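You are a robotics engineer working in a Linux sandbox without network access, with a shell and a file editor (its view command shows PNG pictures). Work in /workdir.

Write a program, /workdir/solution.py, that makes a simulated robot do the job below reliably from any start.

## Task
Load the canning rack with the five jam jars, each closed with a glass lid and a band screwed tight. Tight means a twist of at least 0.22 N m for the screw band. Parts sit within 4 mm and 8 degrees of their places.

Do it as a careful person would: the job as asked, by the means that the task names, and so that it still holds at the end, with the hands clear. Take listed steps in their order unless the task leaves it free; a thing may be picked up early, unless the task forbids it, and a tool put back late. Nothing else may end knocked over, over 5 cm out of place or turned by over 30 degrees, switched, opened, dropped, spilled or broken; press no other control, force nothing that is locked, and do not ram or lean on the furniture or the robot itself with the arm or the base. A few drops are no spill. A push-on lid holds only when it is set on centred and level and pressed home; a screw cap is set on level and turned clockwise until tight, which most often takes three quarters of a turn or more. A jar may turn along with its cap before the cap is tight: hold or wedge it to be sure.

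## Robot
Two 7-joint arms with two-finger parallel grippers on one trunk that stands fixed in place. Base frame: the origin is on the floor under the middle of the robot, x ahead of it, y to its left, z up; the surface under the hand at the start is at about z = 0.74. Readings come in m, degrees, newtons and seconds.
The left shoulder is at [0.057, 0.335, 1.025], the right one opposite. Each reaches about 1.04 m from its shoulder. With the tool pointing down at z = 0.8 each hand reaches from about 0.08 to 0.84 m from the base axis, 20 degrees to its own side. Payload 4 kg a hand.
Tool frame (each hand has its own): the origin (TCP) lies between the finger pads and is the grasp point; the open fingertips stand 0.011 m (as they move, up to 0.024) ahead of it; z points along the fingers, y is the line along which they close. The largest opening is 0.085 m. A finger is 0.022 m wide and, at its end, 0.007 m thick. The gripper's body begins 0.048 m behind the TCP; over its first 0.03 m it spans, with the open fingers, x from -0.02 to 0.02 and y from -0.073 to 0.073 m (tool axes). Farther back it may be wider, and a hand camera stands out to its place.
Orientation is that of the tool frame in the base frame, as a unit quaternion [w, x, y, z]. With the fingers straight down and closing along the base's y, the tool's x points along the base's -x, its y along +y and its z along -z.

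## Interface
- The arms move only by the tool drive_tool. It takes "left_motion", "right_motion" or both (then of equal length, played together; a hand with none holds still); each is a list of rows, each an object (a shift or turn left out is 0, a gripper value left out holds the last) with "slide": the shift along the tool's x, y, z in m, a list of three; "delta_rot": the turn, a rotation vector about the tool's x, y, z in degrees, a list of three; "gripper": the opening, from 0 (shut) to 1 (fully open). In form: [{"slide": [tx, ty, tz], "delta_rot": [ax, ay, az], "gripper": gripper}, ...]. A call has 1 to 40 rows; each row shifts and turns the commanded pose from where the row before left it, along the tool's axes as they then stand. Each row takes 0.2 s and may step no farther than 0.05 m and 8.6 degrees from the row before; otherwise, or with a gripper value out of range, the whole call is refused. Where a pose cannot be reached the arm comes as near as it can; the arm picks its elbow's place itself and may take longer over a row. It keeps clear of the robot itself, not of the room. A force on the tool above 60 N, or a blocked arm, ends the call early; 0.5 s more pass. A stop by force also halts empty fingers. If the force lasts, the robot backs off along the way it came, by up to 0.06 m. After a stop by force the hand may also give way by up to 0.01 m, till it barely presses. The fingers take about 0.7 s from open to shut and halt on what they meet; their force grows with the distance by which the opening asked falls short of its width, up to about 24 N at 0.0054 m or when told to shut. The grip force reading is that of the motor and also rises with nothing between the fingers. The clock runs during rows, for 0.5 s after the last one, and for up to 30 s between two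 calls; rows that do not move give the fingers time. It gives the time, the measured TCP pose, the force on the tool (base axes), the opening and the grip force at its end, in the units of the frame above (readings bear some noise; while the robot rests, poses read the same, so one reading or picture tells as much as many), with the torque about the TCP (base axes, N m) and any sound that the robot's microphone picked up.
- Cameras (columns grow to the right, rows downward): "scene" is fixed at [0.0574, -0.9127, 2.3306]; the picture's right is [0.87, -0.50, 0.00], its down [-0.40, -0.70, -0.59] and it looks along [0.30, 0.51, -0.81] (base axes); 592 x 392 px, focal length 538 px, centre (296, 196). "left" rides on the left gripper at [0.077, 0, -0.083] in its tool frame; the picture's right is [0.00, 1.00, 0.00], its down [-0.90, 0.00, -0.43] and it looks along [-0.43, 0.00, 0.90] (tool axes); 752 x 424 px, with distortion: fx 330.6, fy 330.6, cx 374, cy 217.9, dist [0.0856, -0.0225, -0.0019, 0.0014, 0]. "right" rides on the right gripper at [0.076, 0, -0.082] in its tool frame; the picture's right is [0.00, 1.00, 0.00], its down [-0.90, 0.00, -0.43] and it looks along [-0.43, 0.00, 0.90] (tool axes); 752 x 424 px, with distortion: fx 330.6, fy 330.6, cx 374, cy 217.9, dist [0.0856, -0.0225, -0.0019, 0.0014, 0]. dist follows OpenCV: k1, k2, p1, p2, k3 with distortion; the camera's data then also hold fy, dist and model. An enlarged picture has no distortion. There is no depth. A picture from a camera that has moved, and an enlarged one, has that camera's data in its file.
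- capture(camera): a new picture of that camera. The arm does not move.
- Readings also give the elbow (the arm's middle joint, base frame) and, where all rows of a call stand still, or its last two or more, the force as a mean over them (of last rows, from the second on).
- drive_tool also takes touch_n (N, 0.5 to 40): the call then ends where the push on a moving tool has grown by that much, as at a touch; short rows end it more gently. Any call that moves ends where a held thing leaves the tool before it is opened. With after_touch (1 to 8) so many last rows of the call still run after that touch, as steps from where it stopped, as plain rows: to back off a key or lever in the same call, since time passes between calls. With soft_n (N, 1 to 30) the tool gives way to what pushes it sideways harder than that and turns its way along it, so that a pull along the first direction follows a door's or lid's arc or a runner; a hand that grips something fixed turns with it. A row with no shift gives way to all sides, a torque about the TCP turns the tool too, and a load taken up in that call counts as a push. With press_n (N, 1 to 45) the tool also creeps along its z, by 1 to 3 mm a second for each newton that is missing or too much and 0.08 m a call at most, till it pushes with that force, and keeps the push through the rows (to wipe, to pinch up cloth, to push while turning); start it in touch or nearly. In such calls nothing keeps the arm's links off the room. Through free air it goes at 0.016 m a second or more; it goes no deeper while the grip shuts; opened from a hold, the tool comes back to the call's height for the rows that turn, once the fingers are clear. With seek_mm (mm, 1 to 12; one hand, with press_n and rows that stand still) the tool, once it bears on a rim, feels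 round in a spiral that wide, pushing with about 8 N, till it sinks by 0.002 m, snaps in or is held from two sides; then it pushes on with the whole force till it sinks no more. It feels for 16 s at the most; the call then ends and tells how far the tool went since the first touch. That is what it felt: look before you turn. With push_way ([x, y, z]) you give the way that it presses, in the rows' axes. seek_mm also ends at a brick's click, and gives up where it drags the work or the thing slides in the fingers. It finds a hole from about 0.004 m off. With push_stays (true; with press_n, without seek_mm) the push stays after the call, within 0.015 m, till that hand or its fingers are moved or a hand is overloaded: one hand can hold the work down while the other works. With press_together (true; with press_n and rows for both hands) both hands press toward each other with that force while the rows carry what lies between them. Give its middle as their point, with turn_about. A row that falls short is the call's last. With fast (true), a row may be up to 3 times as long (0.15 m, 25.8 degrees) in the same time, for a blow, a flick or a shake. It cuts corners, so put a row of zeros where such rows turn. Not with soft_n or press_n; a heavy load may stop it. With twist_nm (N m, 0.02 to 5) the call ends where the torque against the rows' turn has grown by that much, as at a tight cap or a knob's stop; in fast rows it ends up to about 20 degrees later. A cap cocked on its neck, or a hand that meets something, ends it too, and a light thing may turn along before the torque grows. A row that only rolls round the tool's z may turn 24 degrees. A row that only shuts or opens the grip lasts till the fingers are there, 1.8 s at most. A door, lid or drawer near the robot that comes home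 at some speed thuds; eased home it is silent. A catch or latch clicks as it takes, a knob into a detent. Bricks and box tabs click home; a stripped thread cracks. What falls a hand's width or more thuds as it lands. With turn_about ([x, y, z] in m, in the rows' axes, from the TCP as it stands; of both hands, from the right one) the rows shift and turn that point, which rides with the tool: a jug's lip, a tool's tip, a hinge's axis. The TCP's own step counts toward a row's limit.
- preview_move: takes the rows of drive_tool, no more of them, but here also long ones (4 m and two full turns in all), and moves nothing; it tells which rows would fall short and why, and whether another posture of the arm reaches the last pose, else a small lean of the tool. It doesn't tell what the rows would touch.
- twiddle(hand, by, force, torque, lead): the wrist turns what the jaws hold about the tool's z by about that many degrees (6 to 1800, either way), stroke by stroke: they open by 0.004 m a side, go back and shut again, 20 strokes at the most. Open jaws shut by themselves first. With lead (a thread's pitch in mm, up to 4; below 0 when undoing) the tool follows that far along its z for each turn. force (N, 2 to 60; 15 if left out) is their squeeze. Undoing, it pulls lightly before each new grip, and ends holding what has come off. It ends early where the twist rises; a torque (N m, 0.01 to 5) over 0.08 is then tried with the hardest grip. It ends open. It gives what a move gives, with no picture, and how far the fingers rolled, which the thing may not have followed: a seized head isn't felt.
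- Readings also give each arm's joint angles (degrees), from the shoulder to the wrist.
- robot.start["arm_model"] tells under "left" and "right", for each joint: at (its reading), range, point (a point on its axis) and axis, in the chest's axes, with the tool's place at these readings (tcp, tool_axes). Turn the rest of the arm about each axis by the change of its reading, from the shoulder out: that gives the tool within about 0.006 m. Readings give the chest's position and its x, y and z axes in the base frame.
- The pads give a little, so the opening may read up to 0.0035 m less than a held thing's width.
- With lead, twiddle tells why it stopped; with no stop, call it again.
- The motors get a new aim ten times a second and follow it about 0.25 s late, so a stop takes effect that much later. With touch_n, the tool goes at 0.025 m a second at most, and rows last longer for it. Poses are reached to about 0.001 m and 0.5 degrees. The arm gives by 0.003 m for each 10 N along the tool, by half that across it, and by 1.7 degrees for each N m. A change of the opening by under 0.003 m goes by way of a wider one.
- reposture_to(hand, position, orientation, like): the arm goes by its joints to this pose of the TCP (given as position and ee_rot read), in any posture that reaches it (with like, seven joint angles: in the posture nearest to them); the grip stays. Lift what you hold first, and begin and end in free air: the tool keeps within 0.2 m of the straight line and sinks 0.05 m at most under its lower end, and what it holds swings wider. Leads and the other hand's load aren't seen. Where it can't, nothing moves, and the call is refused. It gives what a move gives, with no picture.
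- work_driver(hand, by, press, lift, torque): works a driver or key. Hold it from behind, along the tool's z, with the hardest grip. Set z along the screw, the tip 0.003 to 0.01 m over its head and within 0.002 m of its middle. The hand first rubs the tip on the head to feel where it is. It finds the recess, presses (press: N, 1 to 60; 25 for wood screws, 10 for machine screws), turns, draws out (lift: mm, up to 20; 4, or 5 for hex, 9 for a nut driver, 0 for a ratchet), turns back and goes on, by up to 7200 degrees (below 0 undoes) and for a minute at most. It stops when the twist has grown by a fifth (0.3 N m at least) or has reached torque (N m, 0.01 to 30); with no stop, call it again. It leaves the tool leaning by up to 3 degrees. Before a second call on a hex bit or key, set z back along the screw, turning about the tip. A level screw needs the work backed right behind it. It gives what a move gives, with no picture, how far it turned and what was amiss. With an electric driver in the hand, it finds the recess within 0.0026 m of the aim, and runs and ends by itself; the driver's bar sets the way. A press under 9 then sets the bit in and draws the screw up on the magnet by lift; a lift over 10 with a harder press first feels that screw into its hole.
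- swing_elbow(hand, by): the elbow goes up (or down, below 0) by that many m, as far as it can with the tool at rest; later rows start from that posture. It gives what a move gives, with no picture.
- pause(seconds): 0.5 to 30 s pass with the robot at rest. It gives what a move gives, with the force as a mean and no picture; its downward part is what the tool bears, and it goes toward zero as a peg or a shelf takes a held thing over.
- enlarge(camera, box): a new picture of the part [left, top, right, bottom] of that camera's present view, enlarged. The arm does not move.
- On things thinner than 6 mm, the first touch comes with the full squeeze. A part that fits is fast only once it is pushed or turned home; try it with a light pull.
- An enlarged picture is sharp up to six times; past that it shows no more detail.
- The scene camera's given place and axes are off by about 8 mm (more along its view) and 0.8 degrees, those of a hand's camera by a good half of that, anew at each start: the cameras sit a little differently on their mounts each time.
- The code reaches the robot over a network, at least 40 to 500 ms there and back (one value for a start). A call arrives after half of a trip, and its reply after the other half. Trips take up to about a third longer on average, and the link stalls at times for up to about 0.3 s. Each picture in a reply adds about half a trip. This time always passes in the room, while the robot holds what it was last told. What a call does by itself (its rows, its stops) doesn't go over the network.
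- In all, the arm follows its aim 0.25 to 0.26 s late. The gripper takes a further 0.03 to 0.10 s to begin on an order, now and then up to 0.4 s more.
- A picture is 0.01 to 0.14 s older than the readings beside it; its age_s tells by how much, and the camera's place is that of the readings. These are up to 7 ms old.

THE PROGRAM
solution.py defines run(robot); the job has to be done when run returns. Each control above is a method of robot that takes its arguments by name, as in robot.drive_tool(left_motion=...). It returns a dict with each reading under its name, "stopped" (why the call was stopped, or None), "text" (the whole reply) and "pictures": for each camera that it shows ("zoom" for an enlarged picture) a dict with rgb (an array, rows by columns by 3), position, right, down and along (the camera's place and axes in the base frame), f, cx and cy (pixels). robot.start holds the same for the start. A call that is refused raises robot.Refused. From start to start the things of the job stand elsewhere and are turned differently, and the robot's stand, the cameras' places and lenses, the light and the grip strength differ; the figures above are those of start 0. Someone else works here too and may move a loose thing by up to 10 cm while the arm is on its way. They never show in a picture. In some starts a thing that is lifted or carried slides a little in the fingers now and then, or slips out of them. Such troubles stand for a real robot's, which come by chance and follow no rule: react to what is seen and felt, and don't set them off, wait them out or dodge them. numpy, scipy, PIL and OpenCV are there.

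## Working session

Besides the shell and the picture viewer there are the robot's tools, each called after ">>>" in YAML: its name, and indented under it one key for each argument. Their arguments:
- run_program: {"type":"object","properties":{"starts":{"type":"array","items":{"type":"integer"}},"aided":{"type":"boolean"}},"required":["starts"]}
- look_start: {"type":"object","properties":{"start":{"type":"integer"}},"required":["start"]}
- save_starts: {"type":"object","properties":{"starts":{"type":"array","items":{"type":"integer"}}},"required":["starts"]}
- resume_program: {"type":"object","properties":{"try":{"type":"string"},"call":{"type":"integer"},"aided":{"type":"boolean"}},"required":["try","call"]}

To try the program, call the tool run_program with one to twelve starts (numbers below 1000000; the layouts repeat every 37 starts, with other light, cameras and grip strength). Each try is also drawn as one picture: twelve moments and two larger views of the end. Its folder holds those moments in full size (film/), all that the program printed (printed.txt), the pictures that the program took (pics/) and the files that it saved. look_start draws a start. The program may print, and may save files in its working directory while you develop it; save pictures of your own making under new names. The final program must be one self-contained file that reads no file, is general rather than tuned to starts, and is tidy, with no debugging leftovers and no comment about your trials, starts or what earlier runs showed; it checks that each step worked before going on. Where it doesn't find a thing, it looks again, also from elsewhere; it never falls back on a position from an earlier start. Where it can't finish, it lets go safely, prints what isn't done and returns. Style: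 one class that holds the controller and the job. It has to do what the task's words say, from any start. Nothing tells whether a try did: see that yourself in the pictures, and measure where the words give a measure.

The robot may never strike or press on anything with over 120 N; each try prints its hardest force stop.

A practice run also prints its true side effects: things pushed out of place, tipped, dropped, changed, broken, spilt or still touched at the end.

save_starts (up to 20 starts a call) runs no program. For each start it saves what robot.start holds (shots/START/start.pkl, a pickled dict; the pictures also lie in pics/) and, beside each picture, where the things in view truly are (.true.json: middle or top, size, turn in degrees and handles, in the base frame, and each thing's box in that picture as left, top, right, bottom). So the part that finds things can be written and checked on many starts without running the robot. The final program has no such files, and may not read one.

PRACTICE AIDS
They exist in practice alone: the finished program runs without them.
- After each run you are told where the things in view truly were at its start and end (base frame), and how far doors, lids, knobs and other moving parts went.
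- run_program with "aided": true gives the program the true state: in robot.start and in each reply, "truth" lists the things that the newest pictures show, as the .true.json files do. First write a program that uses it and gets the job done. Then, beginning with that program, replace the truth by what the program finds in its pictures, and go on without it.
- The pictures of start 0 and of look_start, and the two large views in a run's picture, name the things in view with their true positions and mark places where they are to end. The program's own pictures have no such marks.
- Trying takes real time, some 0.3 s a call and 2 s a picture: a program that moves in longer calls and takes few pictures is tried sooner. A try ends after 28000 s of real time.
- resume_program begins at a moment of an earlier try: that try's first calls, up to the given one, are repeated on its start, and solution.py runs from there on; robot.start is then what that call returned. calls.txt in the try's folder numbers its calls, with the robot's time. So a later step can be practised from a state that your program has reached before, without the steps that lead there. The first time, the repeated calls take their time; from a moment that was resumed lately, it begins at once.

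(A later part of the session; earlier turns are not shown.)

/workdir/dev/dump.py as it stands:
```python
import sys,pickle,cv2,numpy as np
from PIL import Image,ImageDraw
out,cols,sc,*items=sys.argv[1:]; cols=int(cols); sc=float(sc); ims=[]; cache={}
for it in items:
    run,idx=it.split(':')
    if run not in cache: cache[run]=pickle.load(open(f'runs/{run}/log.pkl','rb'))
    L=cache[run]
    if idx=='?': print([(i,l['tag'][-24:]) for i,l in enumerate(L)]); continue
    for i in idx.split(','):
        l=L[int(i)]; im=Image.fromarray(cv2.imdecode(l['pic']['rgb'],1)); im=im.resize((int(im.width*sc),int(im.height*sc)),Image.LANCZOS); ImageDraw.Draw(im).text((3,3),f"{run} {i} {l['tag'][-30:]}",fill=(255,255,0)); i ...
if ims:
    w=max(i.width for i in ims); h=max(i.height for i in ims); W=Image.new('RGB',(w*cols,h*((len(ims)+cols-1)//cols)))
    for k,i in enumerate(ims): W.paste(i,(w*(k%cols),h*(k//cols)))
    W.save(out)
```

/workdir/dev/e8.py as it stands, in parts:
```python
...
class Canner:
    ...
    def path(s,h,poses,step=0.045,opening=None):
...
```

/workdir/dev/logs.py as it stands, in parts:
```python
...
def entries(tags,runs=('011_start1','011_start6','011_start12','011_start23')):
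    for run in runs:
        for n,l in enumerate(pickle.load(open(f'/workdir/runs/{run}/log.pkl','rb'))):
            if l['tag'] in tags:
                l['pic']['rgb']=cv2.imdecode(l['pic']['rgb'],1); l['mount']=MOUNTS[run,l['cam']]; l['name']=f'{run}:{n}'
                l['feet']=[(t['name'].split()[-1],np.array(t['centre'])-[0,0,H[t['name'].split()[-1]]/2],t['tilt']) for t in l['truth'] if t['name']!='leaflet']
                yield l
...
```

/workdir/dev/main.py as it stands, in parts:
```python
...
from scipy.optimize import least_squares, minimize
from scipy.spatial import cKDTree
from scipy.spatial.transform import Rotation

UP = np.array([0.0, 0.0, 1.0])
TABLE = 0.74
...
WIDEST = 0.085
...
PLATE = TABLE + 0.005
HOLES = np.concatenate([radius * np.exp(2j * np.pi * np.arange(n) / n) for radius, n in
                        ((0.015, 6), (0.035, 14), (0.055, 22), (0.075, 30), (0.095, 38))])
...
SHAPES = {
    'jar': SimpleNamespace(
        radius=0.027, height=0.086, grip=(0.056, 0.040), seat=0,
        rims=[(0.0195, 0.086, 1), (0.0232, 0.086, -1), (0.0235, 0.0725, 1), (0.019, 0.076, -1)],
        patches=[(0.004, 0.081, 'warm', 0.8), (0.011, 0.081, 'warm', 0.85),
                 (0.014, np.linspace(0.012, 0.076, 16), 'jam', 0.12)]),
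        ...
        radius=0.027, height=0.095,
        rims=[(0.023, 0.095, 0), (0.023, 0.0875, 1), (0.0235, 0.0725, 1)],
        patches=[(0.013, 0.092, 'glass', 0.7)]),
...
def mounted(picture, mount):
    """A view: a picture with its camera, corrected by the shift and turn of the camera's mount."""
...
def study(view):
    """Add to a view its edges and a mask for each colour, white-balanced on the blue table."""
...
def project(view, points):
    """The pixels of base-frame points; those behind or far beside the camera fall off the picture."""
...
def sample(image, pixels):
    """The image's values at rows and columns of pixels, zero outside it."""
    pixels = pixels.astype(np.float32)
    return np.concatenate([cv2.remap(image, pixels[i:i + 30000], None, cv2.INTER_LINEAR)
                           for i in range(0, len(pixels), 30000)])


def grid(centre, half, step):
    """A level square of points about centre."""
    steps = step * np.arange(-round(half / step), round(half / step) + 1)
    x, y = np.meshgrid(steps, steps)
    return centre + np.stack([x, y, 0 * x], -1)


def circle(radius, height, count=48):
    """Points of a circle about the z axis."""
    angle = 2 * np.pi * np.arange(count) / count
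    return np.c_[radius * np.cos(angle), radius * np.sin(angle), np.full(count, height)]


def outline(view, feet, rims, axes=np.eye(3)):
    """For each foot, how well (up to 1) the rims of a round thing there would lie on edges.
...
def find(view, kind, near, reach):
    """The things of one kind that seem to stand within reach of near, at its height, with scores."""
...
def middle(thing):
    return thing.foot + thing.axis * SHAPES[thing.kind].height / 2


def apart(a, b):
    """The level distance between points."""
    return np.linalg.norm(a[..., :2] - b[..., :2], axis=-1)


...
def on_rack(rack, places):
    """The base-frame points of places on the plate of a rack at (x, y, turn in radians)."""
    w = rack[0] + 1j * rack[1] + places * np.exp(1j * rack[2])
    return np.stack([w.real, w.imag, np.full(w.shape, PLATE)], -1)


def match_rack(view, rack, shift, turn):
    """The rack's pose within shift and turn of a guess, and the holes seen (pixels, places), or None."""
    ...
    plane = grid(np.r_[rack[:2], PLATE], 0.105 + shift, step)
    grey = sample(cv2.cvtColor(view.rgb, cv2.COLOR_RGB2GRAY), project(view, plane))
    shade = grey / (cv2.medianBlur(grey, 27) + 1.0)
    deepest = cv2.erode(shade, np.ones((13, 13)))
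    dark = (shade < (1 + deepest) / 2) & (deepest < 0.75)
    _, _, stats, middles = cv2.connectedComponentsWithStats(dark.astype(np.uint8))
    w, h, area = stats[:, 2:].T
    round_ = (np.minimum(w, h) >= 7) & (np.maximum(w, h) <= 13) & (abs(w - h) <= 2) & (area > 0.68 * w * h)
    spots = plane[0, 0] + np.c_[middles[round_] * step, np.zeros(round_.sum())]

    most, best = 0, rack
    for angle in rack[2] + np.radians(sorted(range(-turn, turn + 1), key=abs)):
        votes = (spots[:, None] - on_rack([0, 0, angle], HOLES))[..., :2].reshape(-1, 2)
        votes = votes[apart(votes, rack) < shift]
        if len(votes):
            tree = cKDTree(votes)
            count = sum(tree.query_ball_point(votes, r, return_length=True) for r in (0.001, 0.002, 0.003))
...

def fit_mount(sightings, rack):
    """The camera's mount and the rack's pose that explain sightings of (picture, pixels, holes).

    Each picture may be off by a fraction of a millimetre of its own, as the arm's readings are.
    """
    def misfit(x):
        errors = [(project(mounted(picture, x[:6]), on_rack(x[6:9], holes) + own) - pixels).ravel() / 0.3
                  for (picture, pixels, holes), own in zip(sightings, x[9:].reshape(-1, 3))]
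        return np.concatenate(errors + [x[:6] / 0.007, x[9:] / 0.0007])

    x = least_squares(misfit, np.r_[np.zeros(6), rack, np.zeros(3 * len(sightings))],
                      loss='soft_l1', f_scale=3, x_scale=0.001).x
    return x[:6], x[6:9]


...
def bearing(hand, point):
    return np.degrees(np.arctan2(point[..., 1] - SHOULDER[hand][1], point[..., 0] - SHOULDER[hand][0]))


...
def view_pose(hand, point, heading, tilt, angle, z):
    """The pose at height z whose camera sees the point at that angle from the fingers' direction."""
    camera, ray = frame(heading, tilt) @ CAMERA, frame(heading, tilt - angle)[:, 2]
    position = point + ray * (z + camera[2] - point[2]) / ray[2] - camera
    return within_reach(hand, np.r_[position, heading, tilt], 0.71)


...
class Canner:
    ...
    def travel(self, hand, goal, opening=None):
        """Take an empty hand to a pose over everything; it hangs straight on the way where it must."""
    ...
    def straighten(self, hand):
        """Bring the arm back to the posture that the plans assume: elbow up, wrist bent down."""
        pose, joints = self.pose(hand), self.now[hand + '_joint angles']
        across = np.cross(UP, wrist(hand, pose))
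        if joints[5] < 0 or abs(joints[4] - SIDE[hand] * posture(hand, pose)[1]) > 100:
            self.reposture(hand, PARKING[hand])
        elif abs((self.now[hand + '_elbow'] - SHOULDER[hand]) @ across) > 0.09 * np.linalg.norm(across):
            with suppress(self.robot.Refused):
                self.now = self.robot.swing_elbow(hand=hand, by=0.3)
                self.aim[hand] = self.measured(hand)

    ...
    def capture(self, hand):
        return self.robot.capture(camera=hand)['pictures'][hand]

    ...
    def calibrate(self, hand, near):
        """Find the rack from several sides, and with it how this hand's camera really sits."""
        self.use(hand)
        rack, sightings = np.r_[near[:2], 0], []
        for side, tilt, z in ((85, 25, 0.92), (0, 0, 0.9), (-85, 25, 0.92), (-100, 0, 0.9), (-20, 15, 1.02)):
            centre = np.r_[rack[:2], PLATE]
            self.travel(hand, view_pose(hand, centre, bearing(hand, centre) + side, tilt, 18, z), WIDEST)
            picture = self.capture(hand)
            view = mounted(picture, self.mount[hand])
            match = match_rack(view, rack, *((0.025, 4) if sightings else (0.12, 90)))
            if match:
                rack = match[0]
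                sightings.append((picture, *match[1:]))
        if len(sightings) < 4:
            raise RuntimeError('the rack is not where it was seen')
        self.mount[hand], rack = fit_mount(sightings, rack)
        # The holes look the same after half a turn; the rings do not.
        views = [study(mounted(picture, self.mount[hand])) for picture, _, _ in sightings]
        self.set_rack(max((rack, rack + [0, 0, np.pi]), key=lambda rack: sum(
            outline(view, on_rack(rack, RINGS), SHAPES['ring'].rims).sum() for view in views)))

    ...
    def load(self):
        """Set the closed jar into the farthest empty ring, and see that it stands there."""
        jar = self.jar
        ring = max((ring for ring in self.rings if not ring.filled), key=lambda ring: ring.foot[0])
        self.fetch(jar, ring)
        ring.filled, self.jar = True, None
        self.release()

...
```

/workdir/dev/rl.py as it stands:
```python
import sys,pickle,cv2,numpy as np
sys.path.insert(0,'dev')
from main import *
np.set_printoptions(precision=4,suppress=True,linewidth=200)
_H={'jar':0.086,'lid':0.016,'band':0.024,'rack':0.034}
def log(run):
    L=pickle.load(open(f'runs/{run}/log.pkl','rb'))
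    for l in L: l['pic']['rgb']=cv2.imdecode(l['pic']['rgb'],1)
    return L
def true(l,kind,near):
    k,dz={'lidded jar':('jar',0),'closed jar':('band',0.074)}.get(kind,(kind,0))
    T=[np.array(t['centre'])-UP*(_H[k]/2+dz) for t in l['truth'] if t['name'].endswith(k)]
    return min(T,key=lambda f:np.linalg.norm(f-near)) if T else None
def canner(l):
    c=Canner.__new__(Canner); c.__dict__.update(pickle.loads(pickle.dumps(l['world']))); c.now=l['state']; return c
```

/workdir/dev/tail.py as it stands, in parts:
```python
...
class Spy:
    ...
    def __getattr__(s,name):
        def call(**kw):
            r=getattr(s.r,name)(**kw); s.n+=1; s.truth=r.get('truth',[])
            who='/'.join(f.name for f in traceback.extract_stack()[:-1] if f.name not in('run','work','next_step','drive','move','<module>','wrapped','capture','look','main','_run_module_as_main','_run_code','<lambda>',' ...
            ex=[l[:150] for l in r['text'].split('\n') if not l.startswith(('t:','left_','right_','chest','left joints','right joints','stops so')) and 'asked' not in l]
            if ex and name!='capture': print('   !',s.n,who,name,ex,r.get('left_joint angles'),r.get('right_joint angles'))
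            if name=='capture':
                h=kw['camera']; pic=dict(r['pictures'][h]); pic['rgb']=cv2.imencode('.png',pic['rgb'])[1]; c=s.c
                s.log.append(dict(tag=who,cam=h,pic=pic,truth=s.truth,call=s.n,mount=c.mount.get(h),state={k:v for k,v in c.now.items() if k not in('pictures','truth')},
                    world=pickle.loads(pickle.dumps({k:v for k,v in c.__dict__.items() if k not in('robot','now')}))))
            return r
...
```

View /workdir/tmp/a.png

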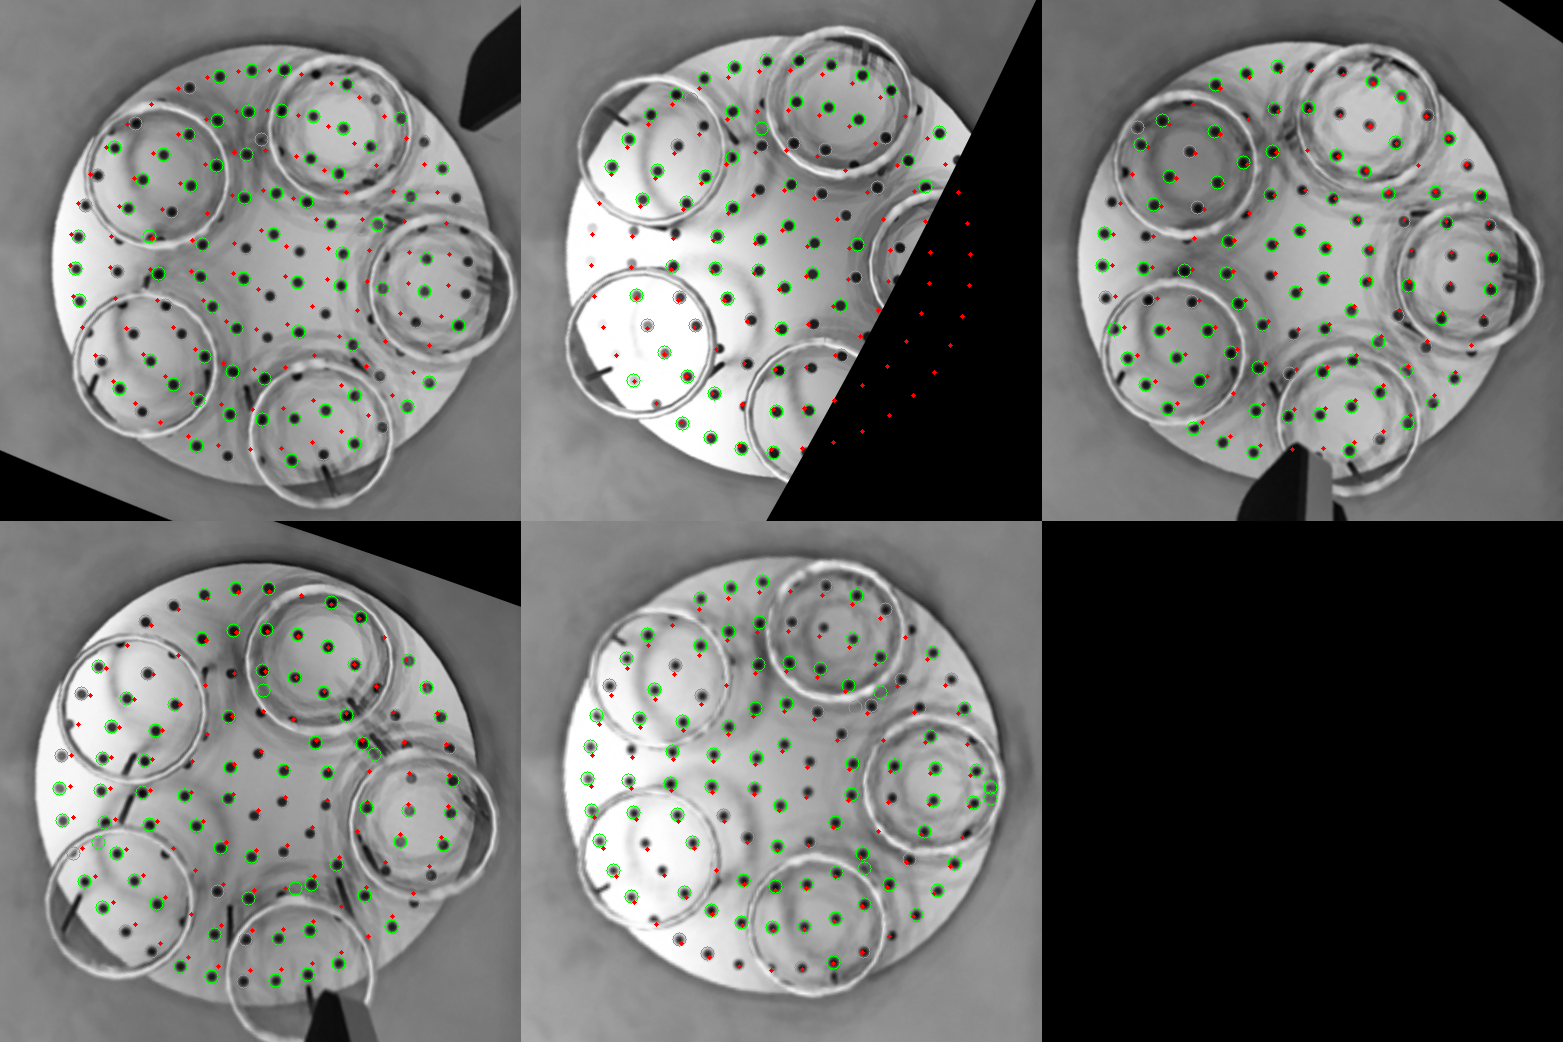

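```bash
cd /workdir && python3 - <<'E'
s=open('dev/main.py').read()
old=s[s.index("    spots = plane[0, 0] + np.c_[middles[round_] * step"):s.index("def fit_mount(")]
new='''    spots = (plane[0, 0, :2] + middles[round_] * step) @ [1, 1j]

    # At each turn and scale, each pair of a dark spot and a hole votes for a place of the rack's middle.
    xs, ys = (centre + np.arange(-shift, shift, 0.001) for centre in rack[:2])

    def poll(factor):
        votes = (spots[:, None] - factor * HOLES).ravel()
        count = cv2.GaussianBlur(np.histogram2d(votes.real, votes.imag, (xs, ys))[0], (0, 0), 1)
        i, k = np.unravel_index(count.argmax(), count.shape)
        return count[i, k], factor, complex(xs[i] + 0.0005, ys[k] + 0.0005)

    factors = np.outer(np.exp(1j * (rack[2] + np.radians(range(-turn, turn + 1)))), np.linspace(0.96, 1.04, 5))
    _, factor, centre = max(map(poll, factors.ravel()), key=lambda result: result[0])
    for limit in (0.004, 0.002):
        gaps = abs(spots[:, None] - centre - factor * HOLES)
        seen, holes = spots[gaps.min(1) < limit], HOLES[gaps.argmin(1)[gaps.min(1) < limit]]
        if len(seen) < max(10, 0.75 * np.sum(abs(spots - centre) < 0.1)):
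            return None
        factor, centre = np.polyfit(holes, seen, 1)
    return np.array([centre.real, centre.imag, np.angle(factor)]), project(view, on_rack((0, 0, 0), seen)), holes


'''
s=s.replace(old,new.replace('gaps','misses'))
s=s.replace("from scipy.spatial import cKDTree\n","")
old=s[s.index("        for side, tilt, z in ((85, 25, 0.92)"):s.index("        # The holes look the same")]
new='''        for side, tilt, z in ((20, 20, 1.0), (85, 25, 0.92), (0, 0, 0.9), (-85, 25, 0.92), (-100, 0, 0.9)):
            centre = np.r_[rack[:2], PLATE]
            self.travel(hand, view_pose(hand, centre, bearing(hand, centre) + side, tilt, 18, z), WIDEST)
            picture = self.capture(hand)
            view = mounted(picture, self.mount[hand])
            match = match_rack(view, rack, *((0.025, 4) if sightings else (0.12, 90)))
            if match:
                sightings.append((picture, *match[1:]))
                self.mount[hand], rack = fit_mount(sightings, match[0])
        if len(sightings) < 4:
            self.mount[hand] = np.zeros(6)
            raise RuntimeError('the rack is not where it was seen')
'''
s=s.replace(old,new)
s=s.replace("        if joints[5] < 0 or abs(joints[4]","        if abs(joints[2]) > 100 or joints[5] < 0 or abs(joints[4]")
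open('dev/main.py','w').write(s)
E
cat > tmp/d1.py <<'E'
import sys,time; sys.path.insert(0,'dev')
from rl import *
for run,near,idx in (('014_start7',[0.706,0.005],[8,4,5,6,7]),('014_start7',[0.706,0.005],[4,5,6,7,8]),('014_start7',[0.706,0.005],[5,4,6,7,8]),('014_start5',[0.53,0.14],[8,4,5,6,7]),('014_start5',[0.53,0.14],[13,9,10,11,12])):
    L=log(run); m=np.zeros(6); rack=np.r_[near,0]; S=[]; t=time.time()
    for i in idx:
        v=mounted(L[i]['pic'],m); r=match_rack(v,rack,*((0.025,4) if S else (0.12,90)))
        if r: S.append((L[i]['pic'],*r[1:])); m,rack=fit_mount(S,r[0])
        print(r and len(r[1]),end=' ')
    print(m,rack,time.time()-t)
E
python3 tmp/d1.py; python3 dev/dump.py tmp/a.png 3 0.7 '014_start5:?'
```

```text
93 85 69 94 87 [-0.003  -0.0016  0.008   0.0006 -0.0031  0.0064] [ 0.7046  0.0176 -1.5142] 1.2995929718017578
90 69 95 88 96 [-0.0031 -0.0016  0.008   0.0008 -0.0031  0.0079] [ 0.7046  0.0175 -1.5157] 1.192641019821167
70 89 91 88 96 [-0.003  -0.0016  0.008   0.0005 -0.0032  0.0076] [ 0.7046  0.0175 -1.5154] 1.0715365409851074
85 86 78 94 68 [ 0.0053 -0.0048  0.     -0.0009 -0.0014  0.0028] [0.5319 0.1447 0.0793] 1.1947083473205566
94 95 74 88 86 [ 0.0022  0.0021 -0.0045 -0.0091  0.0033  0.0021] [0.5322 0.1436 0.0826] 1.1893110275268555
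[(0, 'run_code/survey/overview'), (1, 'run_code/survey/overview'), (2, 'run_code/survey/overview'), (3, 'run_code/survey/overview'), (4, 'un_code/survey/calibrate'), (5, 'un_code/survey/calibrate'), (6, 'un_code/survey/calibrate'), (7, 'un_code/survey/calibrate'), (8, 'un_code/survey/calibrate'), (9, 'un_code/survey/calibrate'), (10, 'un_code/survey/calibrate'), (11, 'un_code/survey/calibrate'), (12, 'un_code/survey/calibrate'), (13, 'un_code/survey/calibrate'), (14, 'ke_room/fetch/pick/sight'), (15, '/limited/make_room/fetch'), (16, 'ake_room/fetch/put/sight'), (17, '_lid_on/fetch/pick/sight'), (18, 'limited/put_lid_on/fetch'), (19, 't_lid_on/fetch/put/sight'), (20, 'band_on/fetch/pick/sight'), (21, 'imited/put_band_on/fetch'), (22, '_band_on/fetch/put/sight'), (23, '_band_on/fetch/put/sight'), (24, 'mited/tighten/pick/sight'), (25, 'ed/load/fetch/pick/sight'), (26, 'mbda>/limited/load/fetch'), (27, 'ted/load/fetch/put/sight')]
```

```bash
cd /workdir && cat > dev/ov.py <<'E'
import sys; sys.path.insert(0,'dev')
from rl import *
# usage: ov.py RUN:i:kind[:x,y] ...   crops around true thing, plain and with rims
tiles=[]; cache={}
for it in sys.argv[1:]:
    run,i,kind,*xy=it.split(':'); L=cache.setdefault(run,None) or log(run); cache[run]=L; l=L[int(i)]; kind=kind.replace('_',' ')
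    near=np.r_[eval(xy[0]),TABLE] if xy else l['world']['jar'].foot
    f=true(l,kind,near); f=near if f is None else f
    v=mounted(l['pic'],l['mount']); c=project(v,f+UP*SHAPES[kind].height*0.85); r=1.9*0.028*330/np.linalg.norm(f+UP*SHAPES[kind].height-v.origin); k=190/r
    M=np.array([[k,0,190-k*c[0]],[0,k,190-k*c[1]]]); a=cv2.warpAffine(v.rgb,M,(380,380),flags=cv2.INTER_CUBIC); b=a.copy()
    for rad,h,s in SHAPES[kind].rims:
        for p in project(v,f+circle(rad,h,40)): cv2.circle(b,tuple((M@[*p,1]).round().astype(int)),1,(0,255,0) if s==0 else (255,0,255),-1)
    cv2.putText(a,f'{run}:{i}',(3,14),0,0.45,(255,255,0)); tiles.append(np.vstack([a,b]))
while len(tiles)%4: tiles.append(0*tiles[0])
cv2.imwrite('tmp/a.png',np.vstack([np.hstack(tiles[i:i+4]) for i in range(0,len(tiles),4)])[...,::-1])
E
python3 dev/ov.py 014_start5:19:jar 014_start5:22:lidded_jar 014_start5:24:closed_jar 014_start5:25:closed_jar
```

```text
(no output)
```

View /workdir/tmp/a.png

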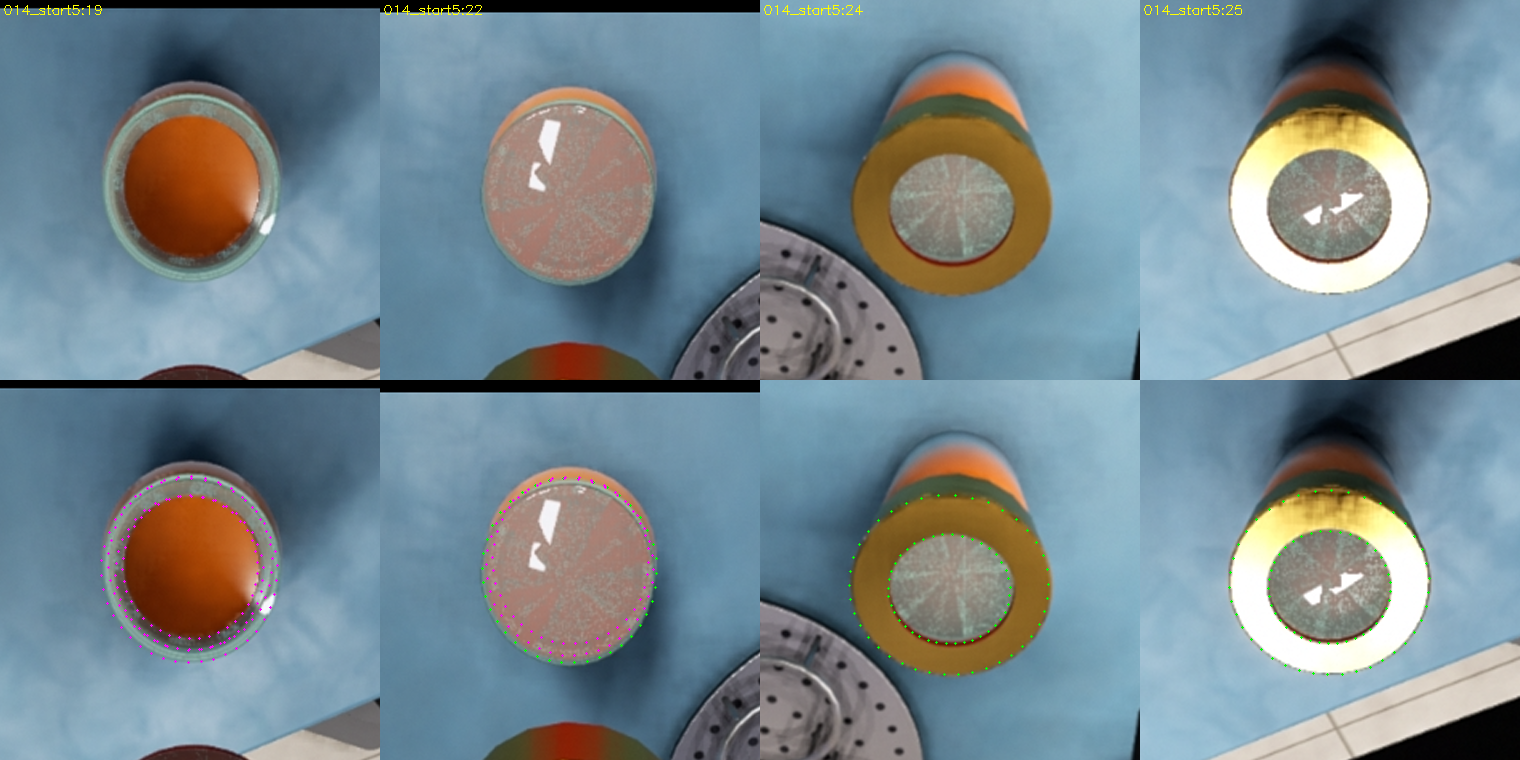

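```bash
cd /workdir && cat dev/logs.py; cat > tmp/d3.py <<'E'
import sys; sys.path.insert(0,'dev')
from rl import *
for run in ('011_start1','011_start6','011_start23'):
    L=pickle.load(open(f'runs/{run}/log.pkl','rb'))
    print([(i,l['tag']) for i,l in enumerate(L)]); break
E
python3 tmp/d3.py
```

```text
import pickle,cv2,numpy as np
np.set_printoptions(precision=4, suppress=True, linewidth=220)
MOUNTS=pickle.load(open('/workdir/tmp/mounts.pkl','rb'))
H={'jar':0.086,'lid':0.016,'band':0.024,'rack':0.034}
def entries(tags,runs=('011_start1','011_start6','011_start12','011_start23')):
    for run in runs:
        for n,l in enumerate(pickle.load(open(f'/workdir/runs/{run}/log.pkl','rb'))):
            if l['tag'] in tags:
                l['pic']['rgb']=cv2.imdecode(l['pic']['rgb'],1); l['mount']=MOUNTS[run,l['cam']]; l['name']=f'{run}:{n}'
                l['feet']=[(t['name'].split()[-1],np.array(t['centre'])-[0,0,H[t['name'].split()[-1]]/2],t['tilt']) for t in l['truth'] if t['name']!='leaflet']
                yield l
def shots(rng=range(40)):
    import json
    for s in rng:
        d=pickle.load(open(f'/workdir/shots/{s}/start.pkl','rb'))
        for h in('left','right'):
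            T=[]
            for c in('left','right','scene'):
                t=json.load(open(f'/workdir/shots/{s}/pics/000_{c}.true.json')); t=t if isinstance(t,list) else t['things']
                T+=[x for x in t if x['name']!='leaflet' and not any(x['centre']==y['centre'] for y in T)]
            yield dict(pic=d['pictures'][h],mount=np.zeros(6),name=f'{s}{h}',tag='shot',cam=h,state=d,feet=[(t['name'].split()[-1],np.array(t['centre'])-[0,0,H[t['name'].split()[-1]]/2],0) for t in T])
[(0, 'survey'), (1, 'survey'), (2, 'survey'), (3, 'survey'), (4, 'calib'), (5, 'calib'), (6, 'calib'), (7, 'calib'), (8, 'calib'), (9, 'calib'), (10, 'calib'), (11, 'calib'), (12, 'pick jar'), (13, 'grasp jar'), (14, 'place jar'), (15, 'after jar'), (16, 'pick jar'), (17, 'grasp jar'), (18, 'place jar'), (19, 'after jar'), (20, 'pick jar'), (21, 'grasp jar'), (22, 'place jar'), (23, 'after jar'), (24, 'pick jar'), (25, 'grasp jar'), (26, 'place jar'), (27, 'after jar'), (28, 'pick jar'), (29, 'grasp jar'), (30, 'place jar'), (31, 'after jar'), (32, 'pick jar'), (33, 'grasp jar'), (34, 'place jar'), (35, 'after jar'), (36, 'pick jar'), (37, 'grasp jar'), (38, 'place jar'), (39, 'after jar'), (40, 'pick lid'), (41, 'grasp lid'), (42, 'place lid'), (43, 'after lid'), (44, 'pick lid'), (45, 'grasp lid'), (46, 'place lid'), (47, 'after lid'), (48, 'pick lid'), (49, 'grasp lid'), (50, 'place lid'), (51, 'after lid'), (52, 'pick lid'), (53, 'grasp lid'), (54, 'place lid'), (55, 'after lid'), (56, 'pick lid'), (57, 'grasp lid'), (58, 'place lid'), (59, 'after lid'), (60, 'pick lid'), (61, 'grasp lid'), (62, 'place lid'), (63, 'after lid'), (64, 'pick lid'), (65, 'pick band'), (66, 'grasp band'), (67, 'place band'), (68, 'after band'), (69, 'pick band'), (70, 'grasp band'), (71, 'place band'),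 (72, 'after band'), (73, 'pick band'), (74, 'grasp band'), (75, 'place band'), (76, 'after band'), (77, 'screw'), (78, 'tight'), (79, 'screw'), (80, 'tight'), (81, 'screw'), (82, 'tight')]
```

```bash
cd /workdir && cat > tmp/d3.py <<'E'
import sys; sys.path.insert(0,'dev')
from rl import *
from logs import entries
tiles=[]
for l in entries(('calib','pick jar','pick lid')):
    v=mounted(l['pic'],l['mount'])
    for k,f,t in l['feet']:
        if k!='jar' or t>2 or f[2]>0.742: continue
        d=f+0.06*UP-v.origin; el=np.degrees(np.arctan2(-d[2],np.hypot(*d[:2])))
        u=np.cross(d,UP); u/=np.linalg.norm(u)
        a,b=np.meshgrid(np.arange(-0.04,0.04,0.00025),np.arange(0.125,-0.035,-0.00025))
        px=project(v,f+a[...,None]*u+b[...,None]*UP)
        if el<52 and (px>0).all() and (px<[752,424]).all():
            im=sample(v.rgb,px).copy()
            for h in np.arange(0,0.1,0.01): cv2.line(im,(30,int((0.125-h)/0.00025)),(52,int((0.125-h)/0.00025)),(255,255,0)); cv2.putText(im,f'{h*1000:.0f}',(0,int((0.125-h)/0.00025)),0,0.4,(255,255,0))
            tiles.append((el,im))
tiles.sort(key=lambda t:t[0]); print([round(t[0]) for t in tiles])
cv2.imwrite('tmp/a.png',np.hstack([t[1] for t in tiles[:5]])[...,::-1])
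E
python3 tmp/d3.py
```

```text
[49]
```

View /workdir/tmp/a.png

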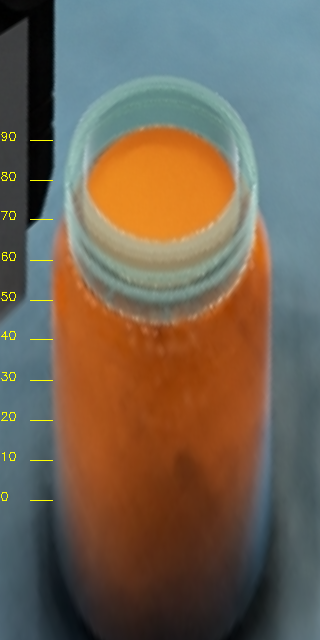

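```bash
cd /workdir && cat > tmp/d4.py <<'E'
import sys; sys.path.insert(0,'dev')
from rl import *
from logs import entries
D=[]
for l in entries(('place band','after lid')):
    v=study(mounted(l['pic'],l['mount']))
    F=[f for k,f,t in l['feet'] if k=='lid' and f[2]>0.81 and t<3]
    for f in F:
        px=project(v,f+circle(0.03,0.016))
        if (px>0).all() and (px<[752,250]).all() and apart(f,v.origin)<0.07: D.append((l['name'],v,f-0.079*UP))
l=log('014_start5')[22]; D.append(('14',study(mounted(l['pic'],l['mount'])),true(l,'lidded jar',l['world']['jar'].foot)))
tiles=[]
for n,v,f in D:
    g=grid(f,0.004,0.00025).reshape(-1,3); R=np.arange(0.021,0.0241,0.0002)
    S=np.array([outline(v,g,[(r,0.095,0)]) for r in R]); i,k=np.unravel_index(S.argmax(),S.shape)
    print(n,round(R[i]*1000,1),S.max().round(2),((g[k]-f)*1000).round(1),round(apart(f,v.origin),3),round(v.origin[2]-f[2]-0.095,3))
    tiles.append(sample(v.rgb,project(v,grid(f+0.095*UP,0.032,0.00025))))
tiles=tiles[::max(1,len(tiles)//17)][:17]+tiles[-1:]
cv2.imwrite('tmp/a.png',np.vstack([np.hstack(tiles[i:i+6]) for i in range(0,18,6)])[...,::-1])
E
python3 tmp/d4.py | awk 'NR%3==0'
```

```text
011_start1:71 23.2 0.71 [-0.5 -0.3  0. ] 0.029 0.128
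011_start6:54 22.8 0.69 [ 0. -1.  0.] 0.017 0.147
011_start6:70 22.0 0.68 [-1.  1.  0.] 0.027 0.127
011_start12:63 22.6 0.67 [-0.2 -2.   0. ] 0.031 0.152
011_start23:58 22.4 0.7 [-1.5  0.3  0. ] 0.022 0.129
011_start23:70 22.2 0.69 [-1.2  1.5  0. ] 0.024 0.126
```

View /workdir/tmp/a.png

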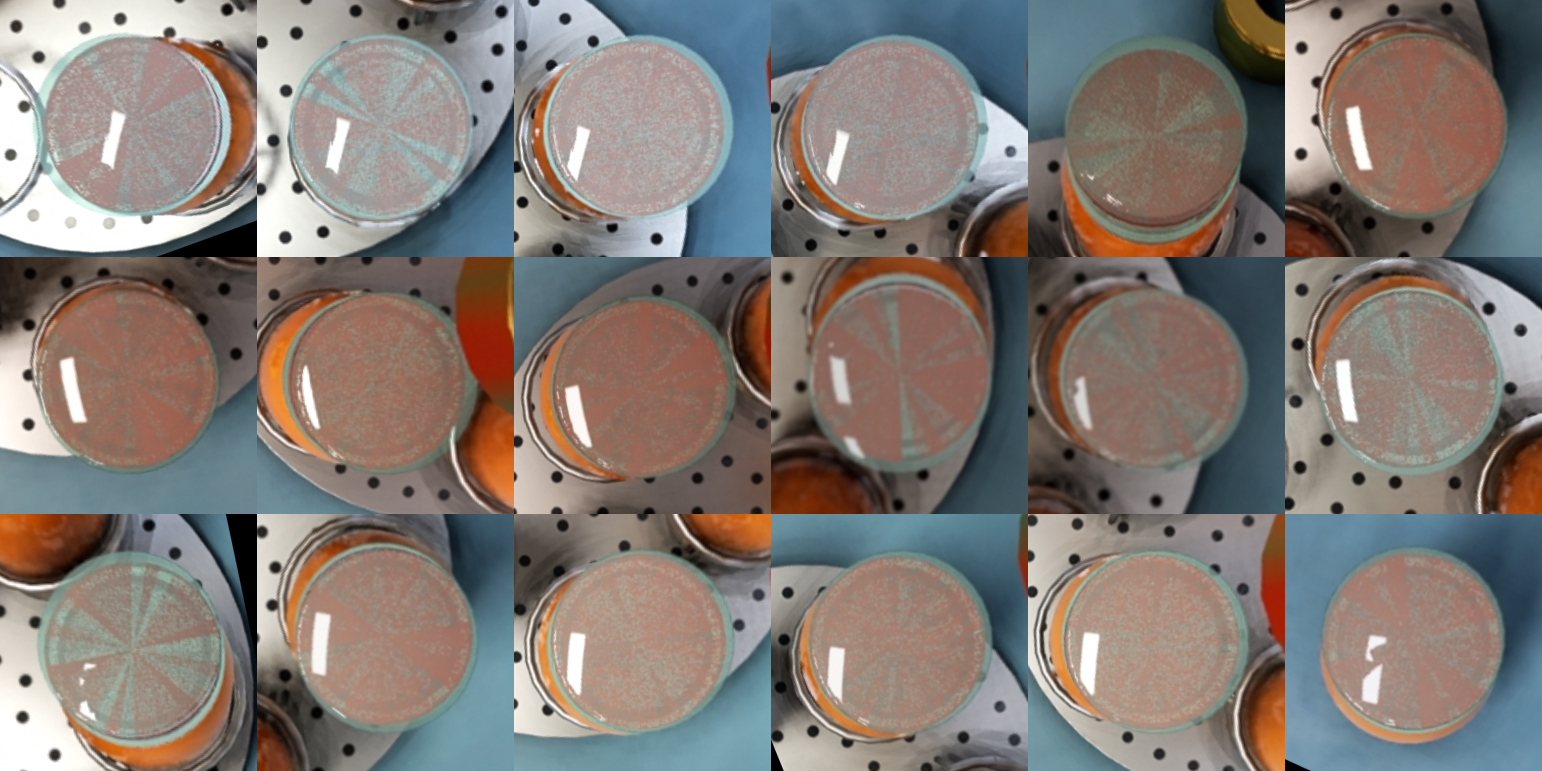

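```bash
cd /workdir && python3 - <<'E'
s=open('tmp/d4.py').read()
s=s[:s.index("tiles=[]")]+'''
for rims in ([(0.023,0.095,0),(0.023,0.0875,1),(0.0235,0.0725,1)],[(0.023,0.095,0),(0.023,0.0875,0),(0.0235,0.0725,1)],[(0.023,0.095,0),(0.023,0.086,0),(0.0235,0.0725,1)],[(0.023,0.095,0),(0.0225,0.086,0),(0.0235,0.0725,1)],[(0.023,0.095,-1),(0.0228,0.0865,0),(0.0235,0.0725,1)],[(0.0228,0.0865,0)]):
    E=[]
    for n,v,f in D:
        g=grid(f,0.004,0.00025).reshape(-1,3); S=outline(v,g,rims); e=g[S.argmax()]-f; d=(v.origin-f)[:2]; d/=np.linalg.norm(d)
        E.append([e[:2]@d*1000,np.linalg.norm(e)*1000,S.max()])
    E=np.array(E); print(rims,E.mean(0),E.std(0),E.max(0),E[:,2].min(),E[-1])
'''
open('tmp/d4.py','w').write(s)
E
python3 tmp/d4.py
```

```text
[(0.023, 0.095, 0), (0.023, 0.0875, 1), (0.0235, 0.0725, 1)] [0.9499 1.1926 0.6706] [0.8736 0.7939 0.0351] [2.6393 2.6926 0.7367] 0.6169804120258495 [-0.2387  0.25    0.7192]
[(0.023, 0.095, 0), (0.023, 0.0875, 0), (0.0235, 0.0725, 1)] [0.4771 0.8367 0.631 ] [0.6809 0.5071 0.0307] [1.762  1.82   0.6915] 0.5770550985860331 [-0.2387  0.25    0.6747]
[(0.023, 0.095, 0), (0.023, 0.086, 0), (0.0235, 0.0725, 1)] [0.2623 0.7975 0.6093] [0.7308 0.5054 0.024 ] [1.762  1.82   0.6607] 0.5693976388484155 [-0.5517  0.559   0.6467]
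[(0.023, 0.095, 0), (0.0225, 0.086, 0), (0.0235, 0.0725, 1)] [1.0457 1.3959 0.5551] [1.1867 0.9727 0.0213] [3.2367 3.2596 0.5967] 0.5105127546612244 [-0.7904  0.7906  0.5808]
[(0.023, 0.095, -1), (0.0228, 0.0865, 0), (0.0235, 0.0725, 1)] [0.2118 0.8183 0.598 ] [0.7841 0.4848 0.0229] [1.762 1.82  0.646] 0.5687697402901593 [-0.7162  0.75    0.6362]
[(0.0228, 0.0865, 0)] [-0.1469  1.1746  0.5879] [1.3407 0.9042 0.0398] [3.9987 4.     0.6733] 0.49092745610681066 [-1.2679  1.2748  0.6203]
```

```bash
cd /workdir && cat > tmp/d5.py <<'E'
import sys; sys.path.insert(0,'dev')
from rl import *
l=log('014_start5')[22]; v=study(mounted(l['pic'],l['mount'])); f=true(l,'lidded jar',l['world']['jar'].foot); print(f,l['world']['jar'].foot,[ (t['name'],t['centre']) for t in l['truth']], v.origin)
print(find(v,'lidded jar',l['world']['jar'].foot,0.13))
g=grid(f,0.004,0.001); print(outline(v,g.reshape(-1,3),SHAPES['lidded jar'].rims).reshape(9,9).round(2))
E
python3 tmp/d5.py
```

```text
[0.341 0.2   0.74 ] [0.3412 0.1991 0.74  ] [('canning rack', [0.532, 0.144, 0.757]), ('apricot jam jar', [0.438, 0.386, 0.783]), ('glass jar lid', [0.729, -0.11, 0.748]), ('apricot jam jar', [0.661, 0.313, 0.783]), ('glass jar lid', [0.341, 0.2, 0.827]), ('apricot jam jar', [0.721, 0.507, 0.783]), ('glass jar lid', [0.836, -0.28, 0.748]), ('apricot jam jar', [0.341, 0.2, 0.783]), ('glass jar lid', [0.761, 0.162, 0.748]), ('apricot jam jar', [0.41, 0.476, 0.783]), ('glass jar lid', [0.732, -0.412, 0.748]), ('screw band', [0.641, -0.26, 0.752]), ('screw band', [0.457, -0.243, 0.752]), ('screw band', [0.727, 0.024, 0.752]), ('screw band', [0.832, 0.059, 0.752]), ('screw band', [0.363, 0.151, 0.88])] [0.3344 0.2211 0.9819]
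[namespace(kind='lidded jar', foot=array([0.3405, 0.2016, 0.74  ]), axis=array([0., 0., 1.]), score=np.float64(0.7191530156034691)), namespace(kind='lidded jar', foot=array([0.4255, 0.1778, 0.74  ]), axis=array([0., 0., 1.]), score=np.float64(0.5372730593405788)), namespace(kind='lidded jar', foot=array([0.4692, 0.2158, 0.74  ]), axis=array([0., 0., 1.]), score=np.float64(0.4321075800660684))]
[[0.17 0.2  0.22 0.2  0.23 0.26 0.19 0.17 0.14]
 [0.14 0.22 0.24 0.18 0.26 0.27 0.22 0.21 0.24]
 [0.24 0.3  0.37 0.44 0.53 0.31 0.22 0.28 0.27]
 [0.3  0.36 0.53 0.64 0.66 0.51 0.36 0.33 0.22]
 [0.3  0.35 0.56 0.67 0.71 0.62 0.53 0.33 0.29]
 [0.32 0.37 0.56 0.66 0.64 0.59 0.53 0.35 0.31]
 [0.3  0.37 0.49 0.69 0.64 0.52 0.44 0.35 0.34]
 [0.24 0.33 0.4  0.51 0.47 0.4  0.38 0.33 0.27]
 [0.26 0.25 0.33 0.37 0.39 0.37 0.37 0.32 0.28]]
```

```bash
cd /workdir && grep -n "left the tool" runs/*/printed.txt | cut -c1-260 | head; sed -i 's/rims=\[(0.023, 0.095, 0), (0.023, 0.0875, 1), (0.0235, 0.0725, 1)\]/rims=[(0.023, 0.095, 0), (0.023, 0.087, 0), (0.0235, 0.0725, 1)]/' dev/main.py; sed -i 's/^JARS=1/JARS=5/; s/2500/2100/' dev/tail.py; sed -i "s/if ex and name!='capture'/if ex and name not in('capture','swing_elbow')/" dev/tail.py; cat dev/main.py dev/tail.py > solution.py && python3 -c "import solution"
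```

```text
runs/011_start1/printed.txt:178:   ! 310 ['stopped in row 4 (right hand): the held thing left the tool; the commanded pose is now the measured one'] [46.3, 29.3, 27.0, 106.4, -17.4, 48.6, -77.3]
runs/011_start1/printed.txt:195:   ! 325 ['stopped in row 3 (right hand): the held thing left the tool; the commanded pose is now the measured one'] [45.7, 39.1, 28.9, 89.6, -21.5, 56.9, -76.8]
runs/011_start1/printed.txt:212:   ! 340 ['stopped in row 4 (right hand): the held thing left the tool; the commanded pose is now the measured one'] [53.3, 41.3, 27.4, 84.4, -20.2, 59.6, -78.9]
runs/011_start12/printed.txt:26:  SLIDE call 67 132.2 drive apricot jam jar [-0.0033 -0.0004  0.0182] [-0.0356  0.0776  0.1497] 90 [0.538, 0.383, 0.767] [0.5267 0.4601 0.9207] 0.0 stopped in row 4 (left hand): the held thing left the tool; the commanded pose i
runs/011_start12/printed.txt:27:   ! 67 ['stopped in row 4 (left hand): the held thing left the tool; the commanded pose is now the measured one'] [-13.2, 24.4, 3.6, 101.0, -2.3, 44.6, 2.8]
runs/011_start12/printed.txt:63:  SLIDE call 140 248.5 drive glass jar lid [-0.0036 -0.      0.0197] [-0.0371  0.0122  0.1332] 0 [0.595, -0.197, 0.748] [ 0.5962 -0.1804  0.8858] 0.0 stopped in row 4 (left hand): the held thing left the tool; the commanded pose
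runs/011_start12/printed.txt:64:   ! 140 ['stopped in row 4 (left hand): the held thing left the tool; the commanded pose is now the measured one'] [40.6, 53.5, -6.6, 55.4, 6.3, 51.5, -2.8]
runs/011_start12/printed.txt:133:   ! 258 ['stops so far: 1', 'stopped in row 6 (left hand): the held thing left the tool; the commanded pose is now the measured one'] [12.2, 56.7, -19.3, 55.8, 12.1, 47.8, 11.9]
runs/011_start12/printed.txt:181:   ! 286 ['stops so far: 3', 'stopped in row 4 (left hand): the held thing left the tool; the commanded pose is now the measured one'] [-4.2, 69.6, -42.8, 37.2, 11.7, 59.9, 56.4]
runs/011_start12/printed.txt:231:   ! 313 ['stops so far: 5', 'stopped in row 4 (left hand): the held thing left the tool; the commanded pose is now the measured one'] [20.8, 52.0, 12.1, 61.0, -3.6, 44.9, -15.3]
```

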